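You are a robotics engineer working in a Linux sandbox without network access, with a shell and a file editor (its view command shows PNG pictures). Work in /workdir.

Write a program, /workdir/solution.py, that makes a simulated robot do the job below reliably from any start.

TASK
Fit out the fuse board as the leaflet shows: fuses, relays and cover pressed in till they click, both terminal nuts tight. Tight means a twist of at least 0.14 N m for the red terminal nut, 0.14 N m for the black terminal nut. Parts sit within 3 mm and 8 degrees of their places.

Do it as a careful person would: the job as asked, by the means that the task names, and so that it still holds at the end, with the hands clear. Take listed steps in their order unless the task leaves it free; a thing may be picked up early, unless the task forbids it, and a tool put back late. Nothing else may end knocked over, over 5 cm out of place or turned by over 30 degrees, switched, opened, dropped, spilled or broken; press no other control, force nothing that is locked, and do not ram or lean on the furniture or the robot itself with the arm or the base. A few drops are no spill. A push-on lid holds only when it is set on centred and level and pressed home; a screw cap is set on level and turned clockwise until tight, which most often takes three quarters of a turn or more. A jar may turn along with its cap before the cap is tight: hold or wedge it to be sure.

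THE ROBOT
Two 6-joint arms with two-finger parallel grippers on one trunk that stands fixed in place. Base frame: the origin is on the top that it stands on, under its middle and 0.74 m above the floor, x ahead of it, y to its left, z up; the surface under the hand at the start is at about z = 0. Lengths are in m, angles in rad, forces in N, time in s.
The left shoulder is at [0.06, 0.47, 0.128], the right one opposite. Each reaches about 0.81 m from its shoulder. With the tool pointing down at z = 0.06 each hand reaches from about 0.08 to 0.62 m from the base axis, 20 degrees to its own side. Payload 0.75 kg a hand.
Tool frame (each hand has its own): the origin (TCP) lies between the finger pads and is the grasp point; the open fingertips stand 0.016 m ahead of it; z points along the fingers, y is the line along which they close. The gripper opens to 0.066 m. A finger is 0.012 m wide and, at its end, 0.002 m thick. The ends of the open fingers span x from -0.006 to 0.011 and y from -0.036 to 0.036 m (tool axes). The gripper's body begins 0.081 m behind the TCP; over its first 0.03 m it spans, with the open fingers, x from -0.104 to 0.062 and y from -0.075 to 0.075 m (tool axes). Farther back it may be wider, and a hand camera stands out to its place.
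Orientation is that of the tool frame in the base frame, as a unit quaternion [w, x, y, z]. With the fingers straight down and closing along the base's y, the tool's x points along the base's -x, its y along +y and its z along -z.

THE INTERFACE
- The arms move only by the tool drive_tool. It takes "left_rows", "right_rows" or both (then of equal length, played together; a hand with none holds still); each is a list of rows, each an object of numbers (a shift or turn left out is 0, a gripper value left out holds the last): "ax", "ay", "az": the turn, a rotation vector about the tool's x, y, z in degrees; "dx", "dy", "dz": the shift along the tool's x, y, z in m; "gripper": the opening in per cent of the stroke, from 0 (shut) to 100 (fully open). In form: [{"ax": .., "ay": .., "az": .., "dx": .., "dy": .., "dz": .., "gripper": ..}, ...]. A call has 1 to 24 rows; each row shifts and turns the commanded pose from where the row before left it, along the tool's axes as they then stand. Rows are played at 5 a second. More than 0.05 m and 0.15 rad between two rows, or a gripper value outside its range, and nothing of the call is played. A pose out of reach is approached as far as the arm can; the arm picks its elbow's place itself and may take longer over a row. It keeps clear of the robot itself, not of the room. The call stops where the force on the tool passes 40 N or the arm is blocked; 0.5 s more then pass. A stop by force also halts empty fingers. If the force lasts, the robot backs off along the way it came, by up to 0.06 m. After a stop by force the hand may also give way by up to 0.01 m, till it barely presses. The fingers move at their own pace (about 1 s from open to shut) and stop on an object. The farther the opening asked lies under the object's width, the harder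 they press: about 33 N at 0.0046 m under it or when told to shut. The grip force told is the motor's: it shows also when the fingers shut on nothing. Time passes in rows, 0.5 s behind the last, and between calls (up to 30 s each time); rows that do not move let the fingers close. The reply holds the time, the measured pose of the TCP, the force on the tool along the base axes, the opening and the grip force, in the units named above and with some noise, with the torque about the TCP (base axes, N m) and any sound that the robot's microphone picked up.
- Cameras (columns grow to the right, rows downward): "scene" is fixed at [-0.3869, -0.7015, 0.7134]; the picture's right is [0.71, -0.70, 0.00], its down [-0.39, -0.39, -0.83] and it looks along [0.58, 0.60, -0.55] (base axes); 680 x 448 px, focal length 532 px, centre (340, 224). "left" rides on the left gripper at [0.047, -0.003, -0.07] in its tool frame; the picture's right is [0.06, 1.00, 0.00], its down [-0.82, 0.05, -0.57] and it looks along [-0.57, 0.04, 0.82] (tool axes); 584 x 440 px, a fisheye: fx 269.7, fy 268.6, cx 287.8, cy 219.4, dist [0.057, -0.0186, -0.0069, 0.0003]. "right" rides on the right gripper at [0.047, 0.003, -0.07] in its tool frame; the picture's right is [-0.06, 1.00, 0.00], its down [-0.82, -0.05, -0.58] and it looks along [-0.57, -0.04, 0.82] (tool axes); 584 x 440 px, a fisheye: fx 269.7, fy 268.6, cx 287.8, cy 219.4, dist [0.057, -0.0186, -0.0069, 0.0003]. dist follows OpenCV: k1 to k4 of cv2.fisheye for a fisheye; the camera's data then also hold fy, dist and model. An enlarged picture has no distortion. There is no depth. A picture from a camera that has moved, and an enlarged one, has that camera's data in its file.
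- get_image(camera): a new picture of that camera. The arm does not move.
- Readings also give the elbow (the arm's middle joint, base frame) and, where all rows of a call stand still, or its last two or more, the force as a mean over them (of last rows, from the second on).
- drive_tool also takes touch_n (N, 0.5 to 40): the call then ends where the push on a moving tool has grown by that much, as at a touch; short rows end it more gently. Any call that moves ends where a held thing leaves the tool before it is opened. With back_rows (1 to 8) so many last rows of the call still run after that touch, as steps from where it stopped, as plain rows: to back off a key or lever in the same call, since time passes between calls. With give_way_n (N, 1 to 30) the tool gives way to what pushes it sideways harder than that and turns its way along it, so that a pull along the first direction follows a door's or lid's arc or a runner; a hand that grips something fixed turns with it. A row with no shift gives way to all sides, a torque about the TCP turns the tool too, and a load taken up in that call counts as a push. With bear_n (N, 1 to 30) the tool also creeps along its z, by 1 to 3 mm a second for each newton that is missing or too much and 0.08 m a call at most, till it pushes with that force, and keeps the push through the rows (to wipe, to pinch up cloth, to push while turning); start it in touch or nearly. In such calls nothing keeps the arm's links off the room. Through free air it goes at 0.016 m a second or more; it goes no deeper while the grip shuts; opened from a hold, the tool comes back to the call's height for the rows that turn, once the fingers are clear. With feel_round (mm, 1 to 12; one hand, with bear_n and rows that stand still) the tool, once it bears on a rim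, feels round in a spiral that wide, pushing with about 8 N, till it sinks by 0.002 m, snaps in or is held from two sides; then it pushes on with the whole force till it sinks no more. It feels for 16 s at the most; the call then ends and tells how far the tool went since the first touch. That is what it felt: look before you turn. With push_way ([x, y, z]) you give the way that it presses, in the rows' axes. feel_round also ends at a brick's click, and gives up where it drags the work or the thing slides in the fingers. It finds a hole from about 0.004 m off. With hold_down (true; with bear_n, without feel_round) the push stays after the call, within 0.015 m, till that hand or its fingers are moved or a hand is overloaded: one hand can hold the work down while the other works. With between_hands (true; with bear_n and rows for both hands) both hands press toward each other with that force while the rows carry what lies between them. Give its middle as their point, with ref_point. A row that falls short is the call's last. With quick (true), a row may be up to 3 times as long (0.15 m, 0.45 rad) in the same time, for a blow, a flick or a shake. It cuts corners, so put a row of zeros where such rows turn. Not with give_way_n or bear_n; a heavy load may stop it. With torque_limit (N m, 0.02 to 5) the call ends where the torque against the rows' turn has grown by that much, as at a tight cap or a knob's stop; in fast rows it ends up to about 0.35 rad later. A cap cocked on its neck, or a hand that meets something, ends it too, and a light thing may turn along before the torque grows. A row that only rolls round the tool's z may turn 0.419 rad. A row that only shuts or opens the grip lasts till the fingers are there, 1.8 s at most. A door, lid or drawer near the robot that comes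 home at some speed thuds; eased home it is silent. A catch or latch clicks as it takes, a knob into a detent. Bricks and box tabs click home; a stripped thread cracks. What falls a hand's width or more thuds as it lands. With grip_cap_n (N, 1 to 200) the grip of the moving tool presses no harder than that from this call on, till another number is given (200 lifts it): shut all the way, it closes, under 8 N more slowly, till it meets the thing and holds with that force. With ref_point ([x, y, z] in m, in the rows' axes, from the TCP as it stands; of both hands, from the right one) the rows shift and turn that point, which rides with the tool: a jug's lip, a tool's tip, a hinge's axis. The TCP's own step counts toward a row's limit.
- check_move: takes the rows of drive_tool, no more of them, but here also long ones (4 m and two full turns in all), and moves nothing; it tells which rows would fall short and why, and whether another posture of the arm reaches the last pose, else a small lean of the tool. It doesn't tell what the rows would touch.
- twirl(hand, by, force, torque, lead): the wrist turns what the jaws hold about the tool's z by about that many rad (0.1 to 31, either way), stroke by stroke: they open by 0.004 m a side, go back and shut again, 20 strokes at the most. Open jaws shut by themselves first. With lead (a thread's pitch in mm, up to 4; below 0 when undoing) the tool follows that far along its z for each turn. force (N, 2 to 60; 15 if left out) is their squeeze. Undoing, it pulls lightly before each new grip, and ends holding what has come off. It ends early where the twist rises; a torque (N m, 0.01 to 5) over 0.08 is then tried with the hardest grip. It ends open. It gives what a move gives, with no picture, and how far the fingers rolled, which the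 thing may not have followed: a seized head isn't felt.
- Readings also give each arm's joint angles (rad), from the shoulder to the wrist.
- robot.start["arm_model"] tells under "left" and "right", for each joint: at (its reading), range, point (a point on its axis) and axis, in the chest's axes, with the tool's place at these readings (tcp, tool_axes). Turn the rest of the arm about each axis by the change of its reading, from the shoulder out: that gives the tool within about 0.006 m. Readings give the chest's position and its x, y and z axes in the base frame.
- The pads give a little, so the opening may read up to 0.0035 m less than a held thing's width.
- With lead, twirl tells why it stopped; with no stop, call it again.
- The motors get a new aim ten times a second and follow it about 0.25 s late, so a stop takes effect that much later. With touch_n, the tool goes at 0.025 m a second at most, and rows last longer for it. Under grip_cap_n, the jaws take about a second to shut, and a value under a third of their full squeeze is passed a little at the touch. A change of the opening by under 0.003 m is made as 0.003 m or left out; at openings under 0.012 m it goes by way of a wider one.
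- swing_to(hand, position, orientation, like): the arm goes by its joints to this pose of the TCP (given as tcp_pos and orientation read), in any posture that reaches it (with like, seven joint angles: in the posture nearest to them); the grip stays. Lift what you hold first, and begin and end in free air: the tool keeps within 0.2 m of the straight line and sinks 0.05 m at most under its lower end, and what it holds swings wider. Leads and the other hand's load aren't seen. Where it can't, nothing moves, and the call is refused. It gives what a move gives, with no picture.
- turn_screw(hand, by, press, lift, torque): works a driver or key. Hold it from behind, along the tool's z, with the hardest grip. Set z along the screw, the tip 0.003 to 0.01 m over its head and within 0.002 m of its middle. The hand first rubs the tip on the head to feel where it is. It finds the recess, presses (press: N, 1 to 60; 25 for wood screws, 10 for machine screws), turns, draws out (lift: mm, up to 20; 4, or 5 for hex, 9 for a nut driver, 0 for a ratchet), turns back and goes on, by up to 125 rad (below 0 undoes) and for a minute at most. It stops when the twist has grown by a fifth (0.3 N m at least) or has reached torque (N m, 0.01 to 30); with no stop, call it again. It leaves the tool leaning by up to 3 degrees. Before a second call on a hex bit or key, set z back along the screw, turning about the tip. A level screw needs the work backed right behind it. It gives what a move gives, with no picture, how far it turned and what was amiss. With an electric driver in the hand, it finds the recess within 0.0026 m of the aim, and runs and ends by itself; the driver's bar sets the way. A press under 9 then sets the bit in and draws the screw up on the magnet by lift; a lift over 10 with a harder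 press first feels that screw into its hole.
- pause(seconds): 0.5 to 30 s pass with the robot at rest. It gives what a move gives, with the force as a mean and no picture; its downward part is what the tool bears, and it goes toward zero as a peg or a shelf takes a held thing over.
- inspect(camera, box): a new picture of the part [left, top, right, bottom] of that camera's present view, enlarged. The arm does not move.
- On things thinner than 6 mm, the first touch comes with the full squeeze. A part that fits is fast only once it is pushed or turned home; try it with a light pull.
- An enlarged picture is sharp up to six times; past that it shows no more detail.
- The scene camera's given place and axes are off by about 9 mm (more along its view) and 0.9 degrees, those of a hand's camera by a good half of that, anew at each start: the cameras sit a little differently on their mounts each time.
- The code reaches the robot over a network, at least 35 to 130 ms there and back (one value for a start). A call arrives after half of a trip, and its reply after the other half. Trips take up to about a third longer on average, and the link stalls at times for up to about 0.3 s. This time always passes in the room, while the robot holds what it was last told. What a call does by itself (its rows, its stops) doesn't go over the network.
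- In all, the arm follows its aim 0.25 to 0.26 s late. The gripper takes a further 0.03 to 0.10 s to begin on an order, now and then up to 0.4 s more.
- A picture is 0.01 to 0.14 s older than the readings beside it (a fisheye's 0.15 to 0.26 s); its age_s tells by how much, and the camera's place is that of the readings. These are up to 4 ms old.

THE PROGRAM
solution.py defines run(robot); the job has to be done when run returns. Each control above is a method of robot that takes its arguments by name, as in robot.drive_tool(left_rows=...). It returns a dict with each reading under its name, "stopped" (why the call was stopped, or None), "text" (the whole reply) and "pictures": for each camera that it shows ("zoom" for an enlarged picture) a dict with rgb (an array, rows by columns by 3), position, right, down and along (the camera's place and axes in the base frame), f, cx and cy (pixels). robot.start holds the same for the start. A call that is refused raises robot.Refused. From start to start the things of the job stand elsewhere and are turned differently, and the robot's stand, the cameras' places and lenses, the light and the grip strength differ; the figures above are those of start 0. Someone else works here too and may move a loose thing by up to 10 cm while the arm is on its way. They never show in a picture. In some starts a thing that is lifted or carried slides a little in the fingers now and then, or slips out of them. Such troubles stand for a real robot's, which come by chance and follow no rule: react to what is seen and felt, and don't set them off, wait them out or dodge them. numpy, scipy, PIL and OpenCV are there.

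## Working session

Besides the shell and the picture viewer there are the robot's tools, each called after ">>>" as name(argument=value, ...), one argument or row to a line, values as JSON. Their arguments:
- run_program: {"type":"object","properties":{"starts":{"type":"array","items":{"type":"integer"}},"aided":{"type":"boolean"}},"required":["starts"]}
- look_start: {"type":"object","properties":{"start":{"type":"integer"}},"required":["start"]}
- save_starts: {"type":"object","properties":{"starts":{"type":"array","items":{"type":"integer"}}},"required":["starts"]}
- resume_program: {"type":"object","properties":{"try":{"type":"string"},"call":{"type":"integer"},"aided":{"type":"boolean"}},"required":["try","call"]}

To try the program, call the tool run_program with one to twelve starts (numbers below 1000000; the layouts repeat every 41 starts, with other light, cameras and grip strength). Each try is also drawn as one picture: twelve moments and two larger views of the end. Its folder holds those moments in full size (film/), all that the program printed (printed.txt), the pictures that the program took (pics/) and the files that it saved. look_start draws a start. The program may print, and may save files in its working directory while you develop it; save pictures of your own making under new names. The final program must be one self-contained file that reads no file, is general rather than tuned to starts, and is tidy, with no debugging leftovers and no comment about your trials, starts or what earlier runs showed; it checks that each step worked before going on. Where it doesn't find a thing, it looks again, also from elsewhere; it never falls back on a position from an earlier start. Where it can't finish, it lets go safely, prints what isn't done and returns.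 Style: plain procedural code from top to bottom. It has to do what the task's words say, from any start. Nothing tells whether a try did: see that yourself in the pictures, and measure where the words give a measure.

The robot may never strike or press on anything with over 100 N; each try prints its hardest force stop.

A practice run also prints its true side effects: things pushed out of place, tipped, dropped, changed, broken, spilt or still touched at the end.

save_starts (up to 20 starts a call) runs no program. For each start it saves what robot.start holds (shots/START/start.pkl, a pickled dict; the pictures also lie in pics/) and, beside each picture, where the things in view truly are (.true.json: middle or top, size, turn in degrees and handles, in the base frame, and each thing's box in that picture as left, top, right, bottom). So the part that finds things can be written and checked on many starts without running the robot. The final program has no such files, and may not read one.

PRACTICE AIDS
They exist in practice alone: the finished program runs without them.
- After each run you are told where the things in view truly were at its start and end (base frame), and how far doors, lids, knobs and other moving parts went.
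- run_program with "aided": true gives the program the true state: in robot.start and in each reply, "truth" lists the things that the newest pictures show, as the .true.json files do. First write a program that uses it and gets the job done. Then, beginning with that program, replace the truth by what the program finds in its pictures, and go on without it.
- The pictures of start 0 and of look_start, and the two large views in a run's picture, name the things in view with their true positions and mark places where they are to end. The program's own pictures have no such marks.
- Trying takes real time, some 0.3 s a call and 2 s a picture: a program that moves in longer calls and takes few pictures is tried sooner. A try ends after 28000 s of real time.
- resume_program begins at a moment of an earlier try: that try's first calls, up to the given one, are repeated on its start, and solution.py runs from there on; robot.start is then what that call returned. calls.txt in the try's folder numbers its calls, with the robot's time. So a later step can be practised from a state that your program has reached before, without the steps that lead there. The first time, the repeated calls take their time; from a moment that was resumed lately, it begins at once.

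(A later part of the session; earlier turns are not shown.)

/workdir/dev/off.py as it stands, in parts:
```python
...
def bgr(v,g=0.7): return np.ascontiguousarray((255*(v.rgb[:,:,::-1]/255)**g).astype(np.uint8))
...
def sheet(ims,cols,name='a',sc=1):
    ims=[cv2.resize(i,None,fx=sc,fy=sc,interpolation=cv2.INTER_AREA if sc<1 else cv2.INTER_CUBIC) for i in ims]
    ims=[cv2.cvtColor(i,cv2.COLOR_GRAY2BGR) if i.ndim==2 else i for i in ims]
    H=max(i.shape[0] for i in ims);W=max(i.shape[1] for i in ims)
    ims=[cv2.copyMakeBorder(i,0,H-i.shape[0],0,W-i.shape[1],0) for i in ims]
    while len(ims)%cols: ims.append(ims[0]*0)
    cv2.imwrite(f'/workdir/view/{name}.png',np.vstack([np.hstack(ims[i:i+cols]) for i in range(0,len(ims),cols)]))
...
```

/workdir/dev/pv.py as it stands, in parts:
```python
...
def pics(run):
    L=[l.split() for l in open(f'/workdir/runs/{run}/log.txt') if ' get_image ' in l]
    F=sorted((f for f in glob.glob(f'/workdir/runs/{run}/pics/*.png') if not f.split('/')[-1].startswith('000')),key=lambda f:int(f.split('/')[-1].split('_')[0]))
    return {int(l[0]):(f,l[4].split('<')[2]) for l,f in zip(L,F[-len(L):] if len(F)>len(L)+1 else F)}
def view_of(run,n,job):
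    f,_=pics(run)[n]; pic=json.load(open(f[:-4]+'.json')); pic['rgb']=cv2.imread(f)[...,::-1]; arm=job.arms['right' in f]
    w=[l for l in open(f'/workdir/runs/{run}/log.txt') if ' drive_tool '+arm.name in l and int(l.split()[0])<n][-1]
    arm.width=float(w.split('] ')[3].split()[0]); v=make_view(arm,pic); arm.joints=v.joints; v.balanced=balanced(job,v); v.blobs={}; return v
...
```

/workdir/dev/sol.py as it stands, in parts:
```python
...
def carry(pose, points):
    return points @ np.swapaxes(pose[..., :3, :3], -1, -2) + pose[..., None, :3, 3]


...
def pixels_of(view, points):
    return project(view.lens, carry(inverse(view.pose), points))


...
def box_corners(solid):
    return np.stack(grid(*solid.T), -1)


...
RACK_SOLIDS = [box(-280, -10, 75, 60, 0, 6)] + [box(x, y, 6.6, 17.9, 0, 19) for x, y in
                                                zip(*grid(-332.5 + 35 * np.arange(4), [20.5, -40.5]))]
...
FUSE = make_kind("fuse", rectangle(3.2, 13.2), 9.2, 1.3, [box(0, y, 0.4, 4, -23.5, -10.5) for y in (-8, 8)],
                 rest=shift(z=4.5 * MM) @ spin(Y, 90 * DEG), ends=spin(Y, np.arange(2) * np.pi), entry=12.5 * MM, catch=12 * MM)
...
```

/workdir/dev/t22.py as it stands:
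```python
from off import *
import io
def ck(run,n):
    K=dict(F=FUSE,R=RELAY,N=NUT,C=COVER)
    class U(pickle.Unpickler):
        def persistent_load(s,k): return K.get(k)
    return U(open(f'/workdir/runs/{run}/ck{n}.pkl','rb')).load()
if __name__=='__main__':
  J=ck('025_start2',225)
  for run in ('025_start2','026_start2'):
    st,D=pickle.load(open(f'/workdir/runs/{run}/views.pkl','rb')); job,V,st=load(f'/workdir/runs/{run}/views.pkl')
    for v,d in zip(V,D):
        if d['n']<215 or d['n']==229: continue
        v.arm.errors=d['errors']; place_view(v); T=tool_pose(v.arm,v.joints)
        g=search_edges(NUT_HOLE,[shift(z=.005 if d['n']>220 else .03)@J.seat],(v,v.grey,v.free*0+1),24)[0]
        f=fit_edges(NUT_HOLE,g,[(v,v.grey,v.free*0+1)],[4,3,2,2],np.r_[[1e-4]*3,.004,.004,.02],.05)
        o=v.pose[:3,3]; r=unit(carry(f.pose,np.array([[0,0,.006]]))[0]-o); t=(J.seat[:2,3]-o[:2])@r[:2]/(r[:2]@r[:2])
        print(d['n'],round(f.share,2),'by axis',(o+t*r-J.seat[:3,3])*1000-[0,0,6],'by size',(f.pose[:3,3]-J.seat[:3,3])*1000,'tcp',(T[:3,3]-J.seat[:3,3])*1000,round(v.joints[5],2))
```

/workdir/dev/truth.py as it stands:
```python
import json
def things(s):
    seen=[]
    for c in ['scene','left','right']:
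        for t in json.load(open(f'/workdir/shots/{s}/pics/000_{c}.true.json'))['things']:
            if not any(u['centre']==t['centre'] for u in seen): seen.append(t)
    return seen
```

View /workdir/view/a.png

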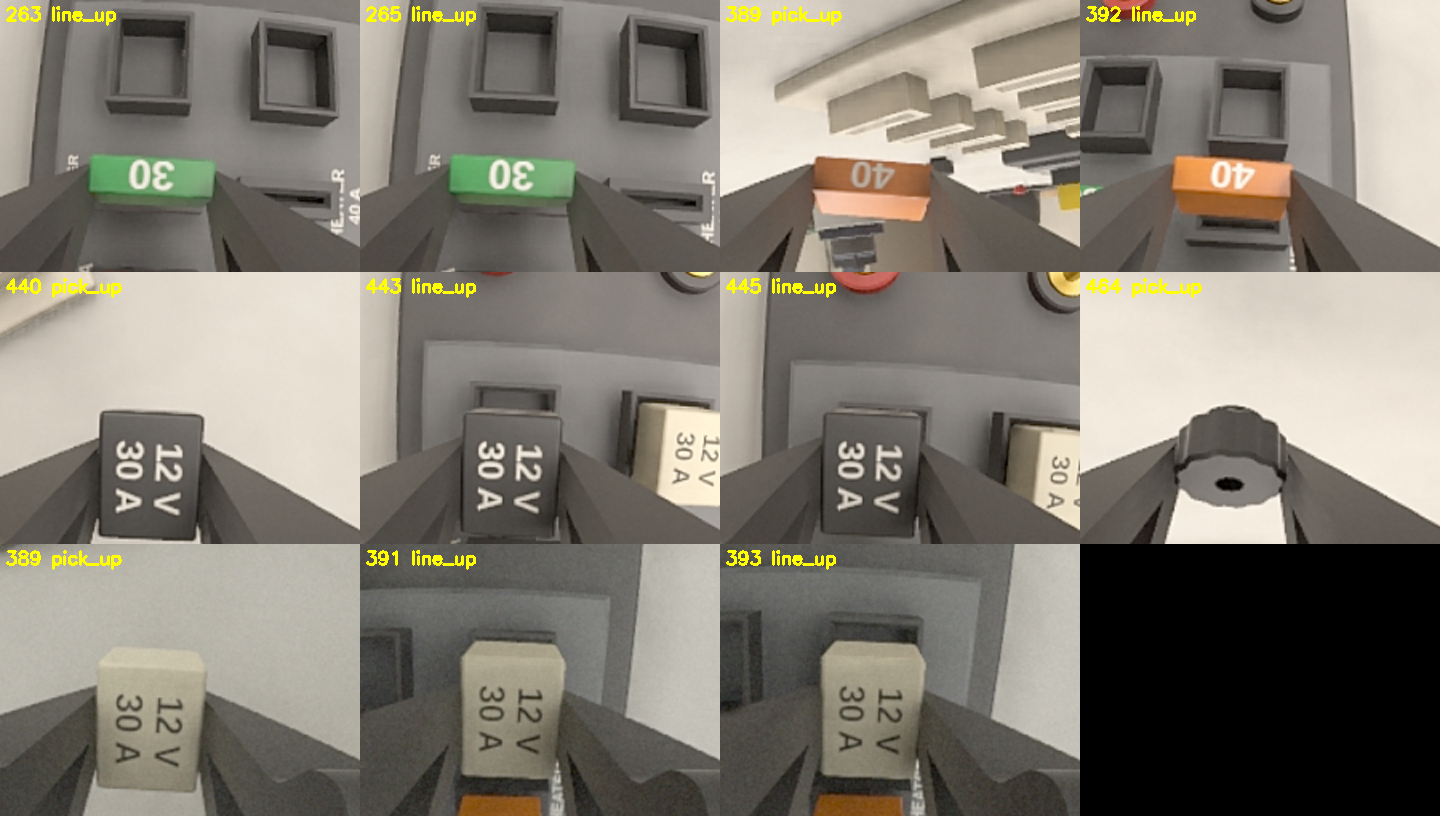

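```bash
cd /workdir/dev; cat /tmp/m23.txt; python3 pv.py 033_start23 357-387; grep -A14 "PART 5 green fuse 357" ../runs/033_start23/printed.txt | cut -c1-160; grep -v check_move ../runs/033_start23/log.txt | awk '$1>=380 && $1<=388' | cut -c1-200; python3 -c "
from truth import things
for s in (23,14,37,29,5,36,32):
  for t in things(s):
    if 'fuse' in t['name'] and 'cover' not in t['name'] and (t['tilt']!=90 or t['centre'][2]>.006): print(s,t)"
```

```text
PART 5 green fuse 357@697
  exam 365@704 (array([252.16, 298.15,  19.48]), 'zaxis', array([-0.12, -0.99,  0.11]), 'sure', 0.09)
  stage [ 90.74  52.39 -90.74 375.   275.     4.5 ] cpu 22
  pick 381@704 left cost 6.7 [  0.   100.01   0.   -14.49   0.    11.69] 0.035
Setback with the green fuse: the left arm was stopped: stopped in row 3 (left hand): the force on the tool passed its limit at 57 N (the readings are from after
  RECOVER 387@741
CK 387 
PART 5 green fuse 387@741
  exam 391@746 (array([253.28, 299.51,  20.75]), 'zaxis', array([-0.15, -0.99,  0.02]), 'sure', 0.09)
  stage [-69.29  69.29  69.29 375.   275.     4.5 ] cpu 16
  pick 413@746 left cost 7.0 [  0.    70.01   0.   -15.32   0.    -5.57] 0.035
Setback with the green fuse: the left arm was stopped: stopped in row 3 (left hand): the force on the tool passed its limit at 55 N (the readings are from after
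  RECOVER 417@773
CK 417 
PART 5 green fuse 417@773
383 736.2 drive_tool left travel<pick_up<g<fetch {'left_rows': 24} [0.2754, 0.2984, 0.0745] [-6.3, 2.9, -0.2] [-0.17, -0.16, 0.09] 0.0349 []
384 738.4 drive_tool left travel<pick_up<g<fetch {'left_rows': 8} [0.2742, 0.2923, 0.063] [0.8, -0.2, -1.9] [0.03, -0.08, -0.02] 0.0349 []
385 738.4 get_image left look<look<pick_up<g<fetch<fit_part {'camera': 'left'}     
386 740.0 drive_tool left glide<pick_up<g<fetch {'left_rows': 5} [0.2641, 0.2974, 0.0448] [4.0, 0.6, 19.0] [0.05, -0.18, -0.03] 0.0336 []
387 741.2 drive_tool left glide<pick_up<g<fetch {'left_rows': 4} [0.2637, 0.2974, 0.0447] [0.5, -1.5, 6.6] [-0.13, -0.28, -0.01] 0.0339 ['stopped in row 3 (left hand): the force on the tool passed its
388 742.8 drive_tool left travel<glance<look_at<examine {'left_rows': 5} [0.2805, 0.3128, 0.0954] [4.2, -2.4, -1.0] [0.02, 0.03, -0.02] 0.0659 []
23 {'name': 'blue fuse', 'centre': [0.244, 0.192, 0.009], 'size': [0.009, 0.029, 0.034], 'yaw': 90.0, 'tilt': 85, 'foot_top_z': [-0.001, 0.019], 'box': [256, 185, 272, 200]}
23 {'name': 'orange fuse', 'centre': [0.316, 0.263, 0.008], 'size': [0.009, 0.029, 0.034], 'yaw': 178.0, 'tilt': 101, 'foot_top_z': [0.0, 0.015], 'box': [268, 162, 282, 172]}
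23 {'name': 'green fuse', 'centre': [0.248, 0.308, 0.02], 'size': [0.009, 0.029, 0.034], 'yaw': 180.0, 'tilt': 86, 'foot_top_z': [0.007, 0.033], 'box': [238, 161, 251, 170]}
14 {'name': 'blue fuse', 'centre': [0.373, 0.161, 0.01], 'size': [0.009, 0.029, 0.034], 'yaw': -178.0, 'tilt': 108, 'foot_top_z': [0.0, 0.019], 'box': [268, 225, 287, 235]}
14 {'name': 'green fuse', 'centre': [0.374, 0.284, 0.021], 'size': [0.009, 0.029, 0.034], 'yaw': 90.0, 'tilt': 51, 'foot_top_z': [0.004, 0.037], 'box': [222, 198, 240, 215]}
37 {'name': 'green fuse', 'centre': [0.382, 0.313, 0.02], 'size': [0.009, 0.029, 0.034], 'yaw': -90.0, 'tilt': 49, 'foot_top_z': [0.005, 0.034], 'box': [173, 283, 192, 308]}
29 {'name': 'red fuse', 'centre': [0.242, 0.263, 0.02], 'size': [0.009, 0.029, 0.034], 'yaw': 60.0, 'tilt': 71, 'foot_top_z': [0.004, 0.035], 'box': [222, 276, 241, 296]}
29 {'name': 'green fuse', 'centre': [0.326, 0.178, 0.008], 'size': [0.009, 0.029, 0.034], 'yaw': 180.0, 'tilt': 84, 'foot_top_z': [-0.001, 0.018], 'box': [237, 227, 256, 243]}
29 {'name': 'yellow fuse', 'centre': [0.158, 0.285, 0.015], 'size': [0.009, 0.029, 0.034], 'yaw': -89.0, 'tilt': 90, 'foot_top_z': [0.0, 0.029], 'box': [241, 318, 256, 340]}
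5 {'name': 'yellow fuse', 'centre': [0.248, 0.166, 0.026], 'size': [0.009, 0.029, 0.034], 'yaw': 135.0, 'tilt': 0, 'foot_top_z': [0.009, 0.043], 'box': [309, 192, 316, 208]}
36 {'name': 'red fuse', 'centre': [0.269, 0.251, 0.025], 'size': [0.009, 0.029, 0.034], 'yaw': -140.0, 'tilt': 3, 'foot_top_z': [0.008, 0.042]}
32 {'name': 'red fuse', 'centre': [0.328, 0.136, 0.017], 'size': [0.009, 0.029, 0.034], 'yaw': 52.0, 'tilt': 180, 'foot_top_z': [0.0, 0.034], 'box': [288, 266, 294, 291]}
```

View /workdir/view/a.png

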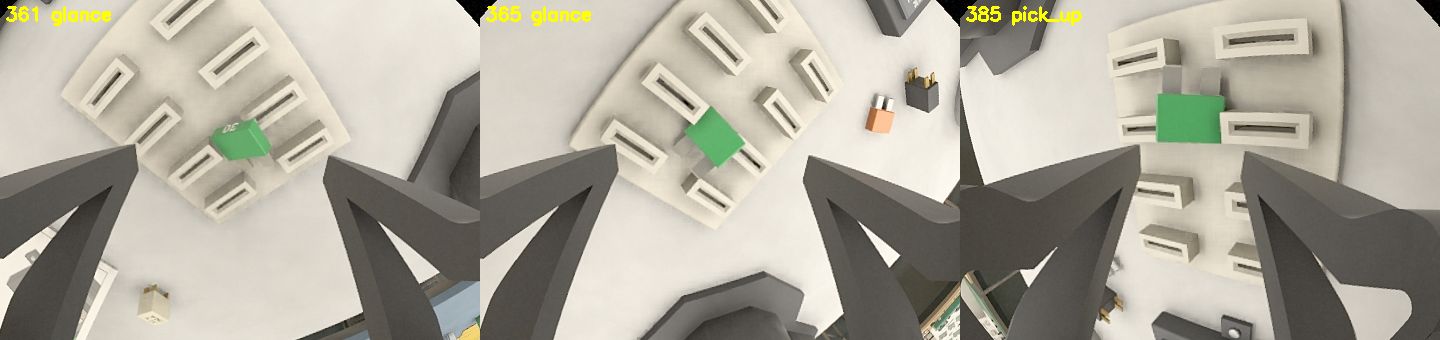

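```bash
cd /workdir/dev; cat /tmp/m23.txt; cat > t37.py <<'E'
from pv import *
from t22 import ck
def wire(im,v,pose,solid,col,sc,o):
    C=box_corners(solid); u=(pixels_of(v,carry(pose,C))-o+.5)*sc
    for i in range(8):
        for j in range(i):
            if (C[i]!=C[j]).sum()==1: cv2.line(im,tuple((u[i]*16).astype(int)),tuple((u[j]*16).astype(int)),col,1,16,4)
def crop(v,P,r=60,sc=3):
    o=pixels_of(v,P[None,:3,3])[0].astype(int)-r
    im=np.pad(bgr(v,.8),((200,200),(200,200),(0,0)))[o[1]+200:o[1]+200+2*r,o[0]+200:o[0]+200+2*r]
    return cv2.resize(im,None,fx=sc,fy=sc,interpolation=cv2.INTER_CUBIC),o
if __name__=='__main__':
  run='033_start23'; J=ck(run,387); p=J.parts[5]; print(p.pose); ims=[]
  for n in [n for n in pics(run) if 357<n<420][:8]:
    v=view_of(run,n,J); im,o=crop(v,p.pose)
    for s in FUSE.solids: wire(im,v,p.pose,s,(255,0,255),3,o)
    for s in RACK_SOLIDS: wire(im,v,J.board,s,(255,100,0),3,o)
    ims.append(im)
  sheet(ims,3,sc=1.3)
E
python3 t37.py
```

```text
[[-0.51  0.86 -0.1   0.25]
 [-0.05 -0.14 -0.99  0.3 ]
 [-0.86 -0.5   0.11  0.02]
 [ 0.    0.    0.    1.  ]]
```

View /workdir/view/a.png

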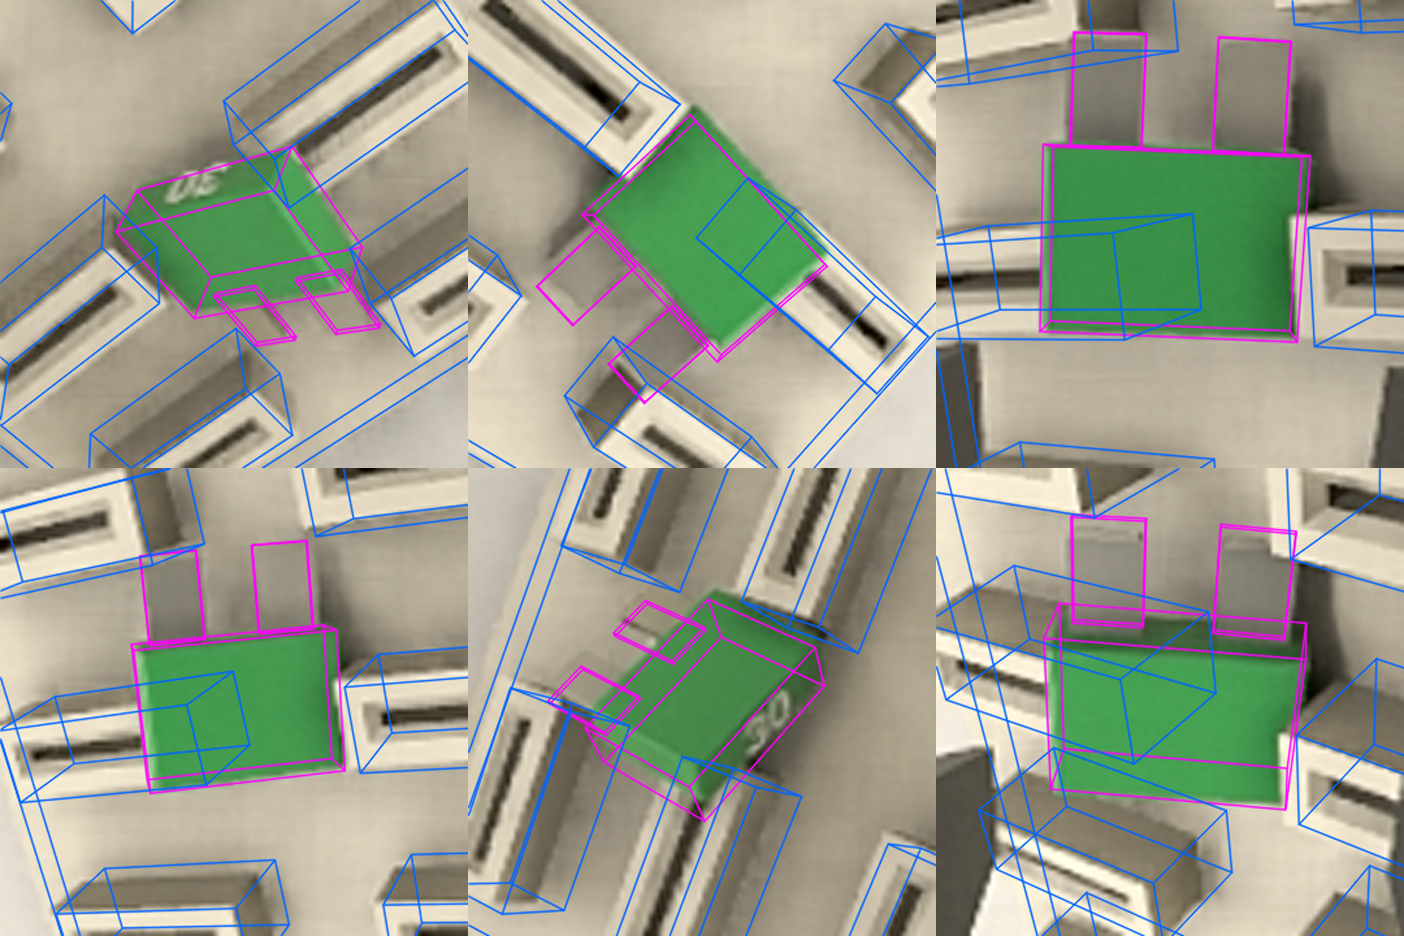

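```bash
cd /workdir/dev; cat /tmp/m23.txt; python3 - <<'E'
import glob,re,numpy as np,collections
D=collections.defaultdict(list)
for f in glob.glob('/workdir/runs/03[03]*/log.txt'):
    for l in open(f):
        w=l.split()
        if w[2]=='drive_tool' and w[4].startswith(('glide','travel')):
            F=eval('['+l.split('] [')[1]+']'); D['<'.join(w[4].split('<')[:2])].append(F[2])
for k,v in D.items(): print(k,len(v),np.percentile(v,[0,1,50,95,99,100]).round(1),(np.array(v)>8).sum())
E
grep -A8 "PART 1 red fuse 151" ../runs/033_start23/printed.txt | cut -c1-150;  grep -A8 "PART 0 blue fuse 38" ../runs/033_start7/printed.txt | cut -c1-150; grep -A4 "PART 9\|PART 10" ../runs/033_start7/printed.txt | cut -c1-150; python3 -c "
from truth import things
for t in things(7): print(t['name'],t['centre'],t['yaw'],t['tilt'])"
```

```text
travel<use 101 [-6.2 -4.7  0.1  5.1  6.1  6.6] 0
travel<glance 395 [-7.2 -4.6 -0.7  1.7  4.   8.8] 1
travel<pick_up 177 [-4.7 -4.2 -0.6  2.9  3.5  4.1] 0
glide<pick_up 494 [-4.8 -3.2 -0.7  4.  19.1 28.2] 15
travel<put_in 136 [-5.3 -4.9 -0.9  1.3  2.7  3. ] 0
glide<line_up 345 [-5.1 -3.8 -0.7  0.9  1.3  2. ] 0
glide<let_go 109 [-4.1 -3.8 -1.6  0.1  0.8  1. ] 0
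travel<set_down 44 [-2.8 -2.5 -0.7  2.2  2.4  2.4] 0
glide<set_down 35 [-2.1 -2.1 -0.7  0.2  0.4  0.4] 0
glide<grip_nut 98 [-2.8 -2.6 -0.8  0.9  1.4  1.5] 0
travel< 7 [-3.1 -3.1 -1.2  0.7  0.8  0.8] 0
glide<free_hands 2 [-0.5 -0.5  0.2  0.7  0.8  0.8] 0
PART 1 red fuse 151@341
  exam 156@352 (array([ 82.5 , -84.27,   4.54]), 'zaxis', array([0.99, 0.14, 0.  ]), 'sure', 0.16)
  pick 156@352 right cost 6.5 [166.31  -0.    68.89 -15.06   0.     6.58] 0.041
Setback with the red fuse: it is not where it was.
  RECOVER 159@362
CK 159 
PART 1 red fuse 159@362
  exam 165@373 (array([145.88, -60.56,   4.9 ]), 'zaxis', array([0.99, 0.14, 0.  ]), 'sure', 0.13)
  stage [  23.51   87.76  -23.51  100.   -125.      4.5 ] cpu 35
PART 0 blue fuse 38@80
  exam 43@93 (array([441.36, -63.23,   0.16]), 'zaxis', array([-0.95,  0.32,  0.01]), 'sure', 0.12)
  stage None cpu 32
Setback with the blue fuse: the fingers cannot get at it.
  RECOVER 43@93
CK 43 
PART 0 blue fuse 43@93
  exam 47@128 (array([441.64, -63.4 ,   4.43]), 'zaxis', array([-0.95,  0.31,  0.  ]), 'sure', 0.11)
  stage [  69.29   69.29  -69.29  450.   -100.      4.5 ] cpu 18
PART 9 black relay 401@744
  search 408@758 88 missing []
  exam 408@758 (array([104.16,   5.07,  22.73]), 'zaxis', array([0., 0., 1.]), 'sure', 0.22)
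  pick 408@758 right cost 1.8 [127.29 127.29  -0.    -0.    -4.5   13.3 ] 0.04
    inhand 416@773 0.83 [-0.14 -0.15 -0.12  0.    1.72  0.27]
--
PART 10 black terminal nut 425@792
  search 432@805 95 missing []
  exam 432@805 (array([ 41.71, -75.24,   9.09]), 'zaxis', array([0., 0., 1.]), 'sure', 0.2)
  pick 432@805 right cost 10.9 [ 46.59 173.88  -0.     7.79  -4.5   10.3 ] 0.036
    inhand 443@831 None [-0.  0.  0. -0.  0.  0.]
blue fuse [0.44, -0.069, 0.005] -19.0 90
red fuse [0.437, 0.059, 0.005] 7.0 90
orange fuse [0.297, 0.314, 0.008] -80.0 101
green fuse [0.173, 0.318, 0.005] 120.0 90
yellow fuse [0.101, 0.157, 0.005] -51.0 90
green fuse [0.167, 0.139, 0.005] -93.0 90
yellow fuse [0.399, 0.131, 0.005] -92.0 90
orange fuse [0.189, -0.055, 0.005] -99.0 90
black relay [0.096, 0.003, 0.018] -32.0 0
cream relay [0.421, 0.207, 0.018] -17.0 0
red terminal nut [0.129, -0.244, 0.008] -71.0 0
black terminal nut [0.125, -0.068, 0.008] 126.0 0
fuse cover [0.287, -0.352, 0.033] 136.0 0
leaflet [0.592, -0.079, 0.133] -86.0 0
```

```bash
free -m; nproc; ps aux --sort=-rss | head -8; cat /tmp/m23.txt | tail -20; cd /workdir; ls; ls src dev; wc -l src/*
```

```text
               total        used        free      shared  buff/cache   available
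Mem:            3984         965        2904          13         339        3019
Swap:              0           0           0
2
USER       PID %CPU %MEM    VSZ   RSS TTY      STAT START   TIME COMMAND
root         1  0.3  0.3  66288 13588 ?        S<Ll 10:03   1:18 /process_api --firecracker-init --addr 0.0.0.0:2024 --max-ws-buffer-size 32768 --block-local-connections --log-vsock-port 5002 --control-vsock-port 5001 --listen-vsock-port 2024 --tcp-readiness-only --auth-required
agent     6145  0.0  0.1   7112  4224 ?        R    15:51   0:00 ps aux --sort=-rss
agent      447  0.0  0.0   5988  3464 ?        Ss   10:03   0:00 bash /dev/fd/3
agent     6049  0.0  0.0   7696  3352 ?        S    15:49   0:00 tail -2
agent     6146  0.0  0.0   7696  3304 ?        S    15:51   0:00 head -8
dev
pics
runs
shots
solution.py
src
start0
view
dev:
V5.pkl
__pycache__
aerr.py
bcal.py
bcal2.py
bcal3.py
bcal4.py
bcal5.py
brief.py
build.py
cam.py
e1.py
e2.py
ed.py
fr.py
kin.py
leaf.py
lib0.py
mkboards.py
mock.py
mont.py
off.py
pv.py
rec.py
sheet.py
sol.py
t1.py
t10.py
t11.py
t12.py
t13.py
t14.py
t15.py
t16.py
t17.py
t18.py
t19.py
t2.py
t20.py
t21.py
t22.py
t23.py
t24.py
t25.py
t26.py
t27.py
t28.py
t29.py
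t3.py
t30.py
t31.py
t32.py
t33.py
t34.py
t35.py
t36.py
t37.py
t4.py
t5.py
t6.py
t7.py
t8.py
t9.py
t_kin.py
truth.py
x1.py
x10.py
x11.py
x12.py
x13.py
x2.py
x3.py
x4.py
x40.py
x41.py
x5.py
x6.py
x7.py
x8.py
x9.py
xc.py
xd.py

src:
p1_arms.py
p2_edges.py
p3_things.py
p4_space.py
p5_survey.py
p6_parts.py
p7_plan.py
p8_hands.py
p9_job.py
  294 src/p1_arms.py
  239 src/p2_edges.py
   72 src/p3_things.py
  133 src/p4_space.py
  203 src/p5_survey.py
  308 src/p6_parts.py
  129 src/p7_plan.py
  252 src/p8_hands.py
   69 src/p9_job.py
 1699 total
```

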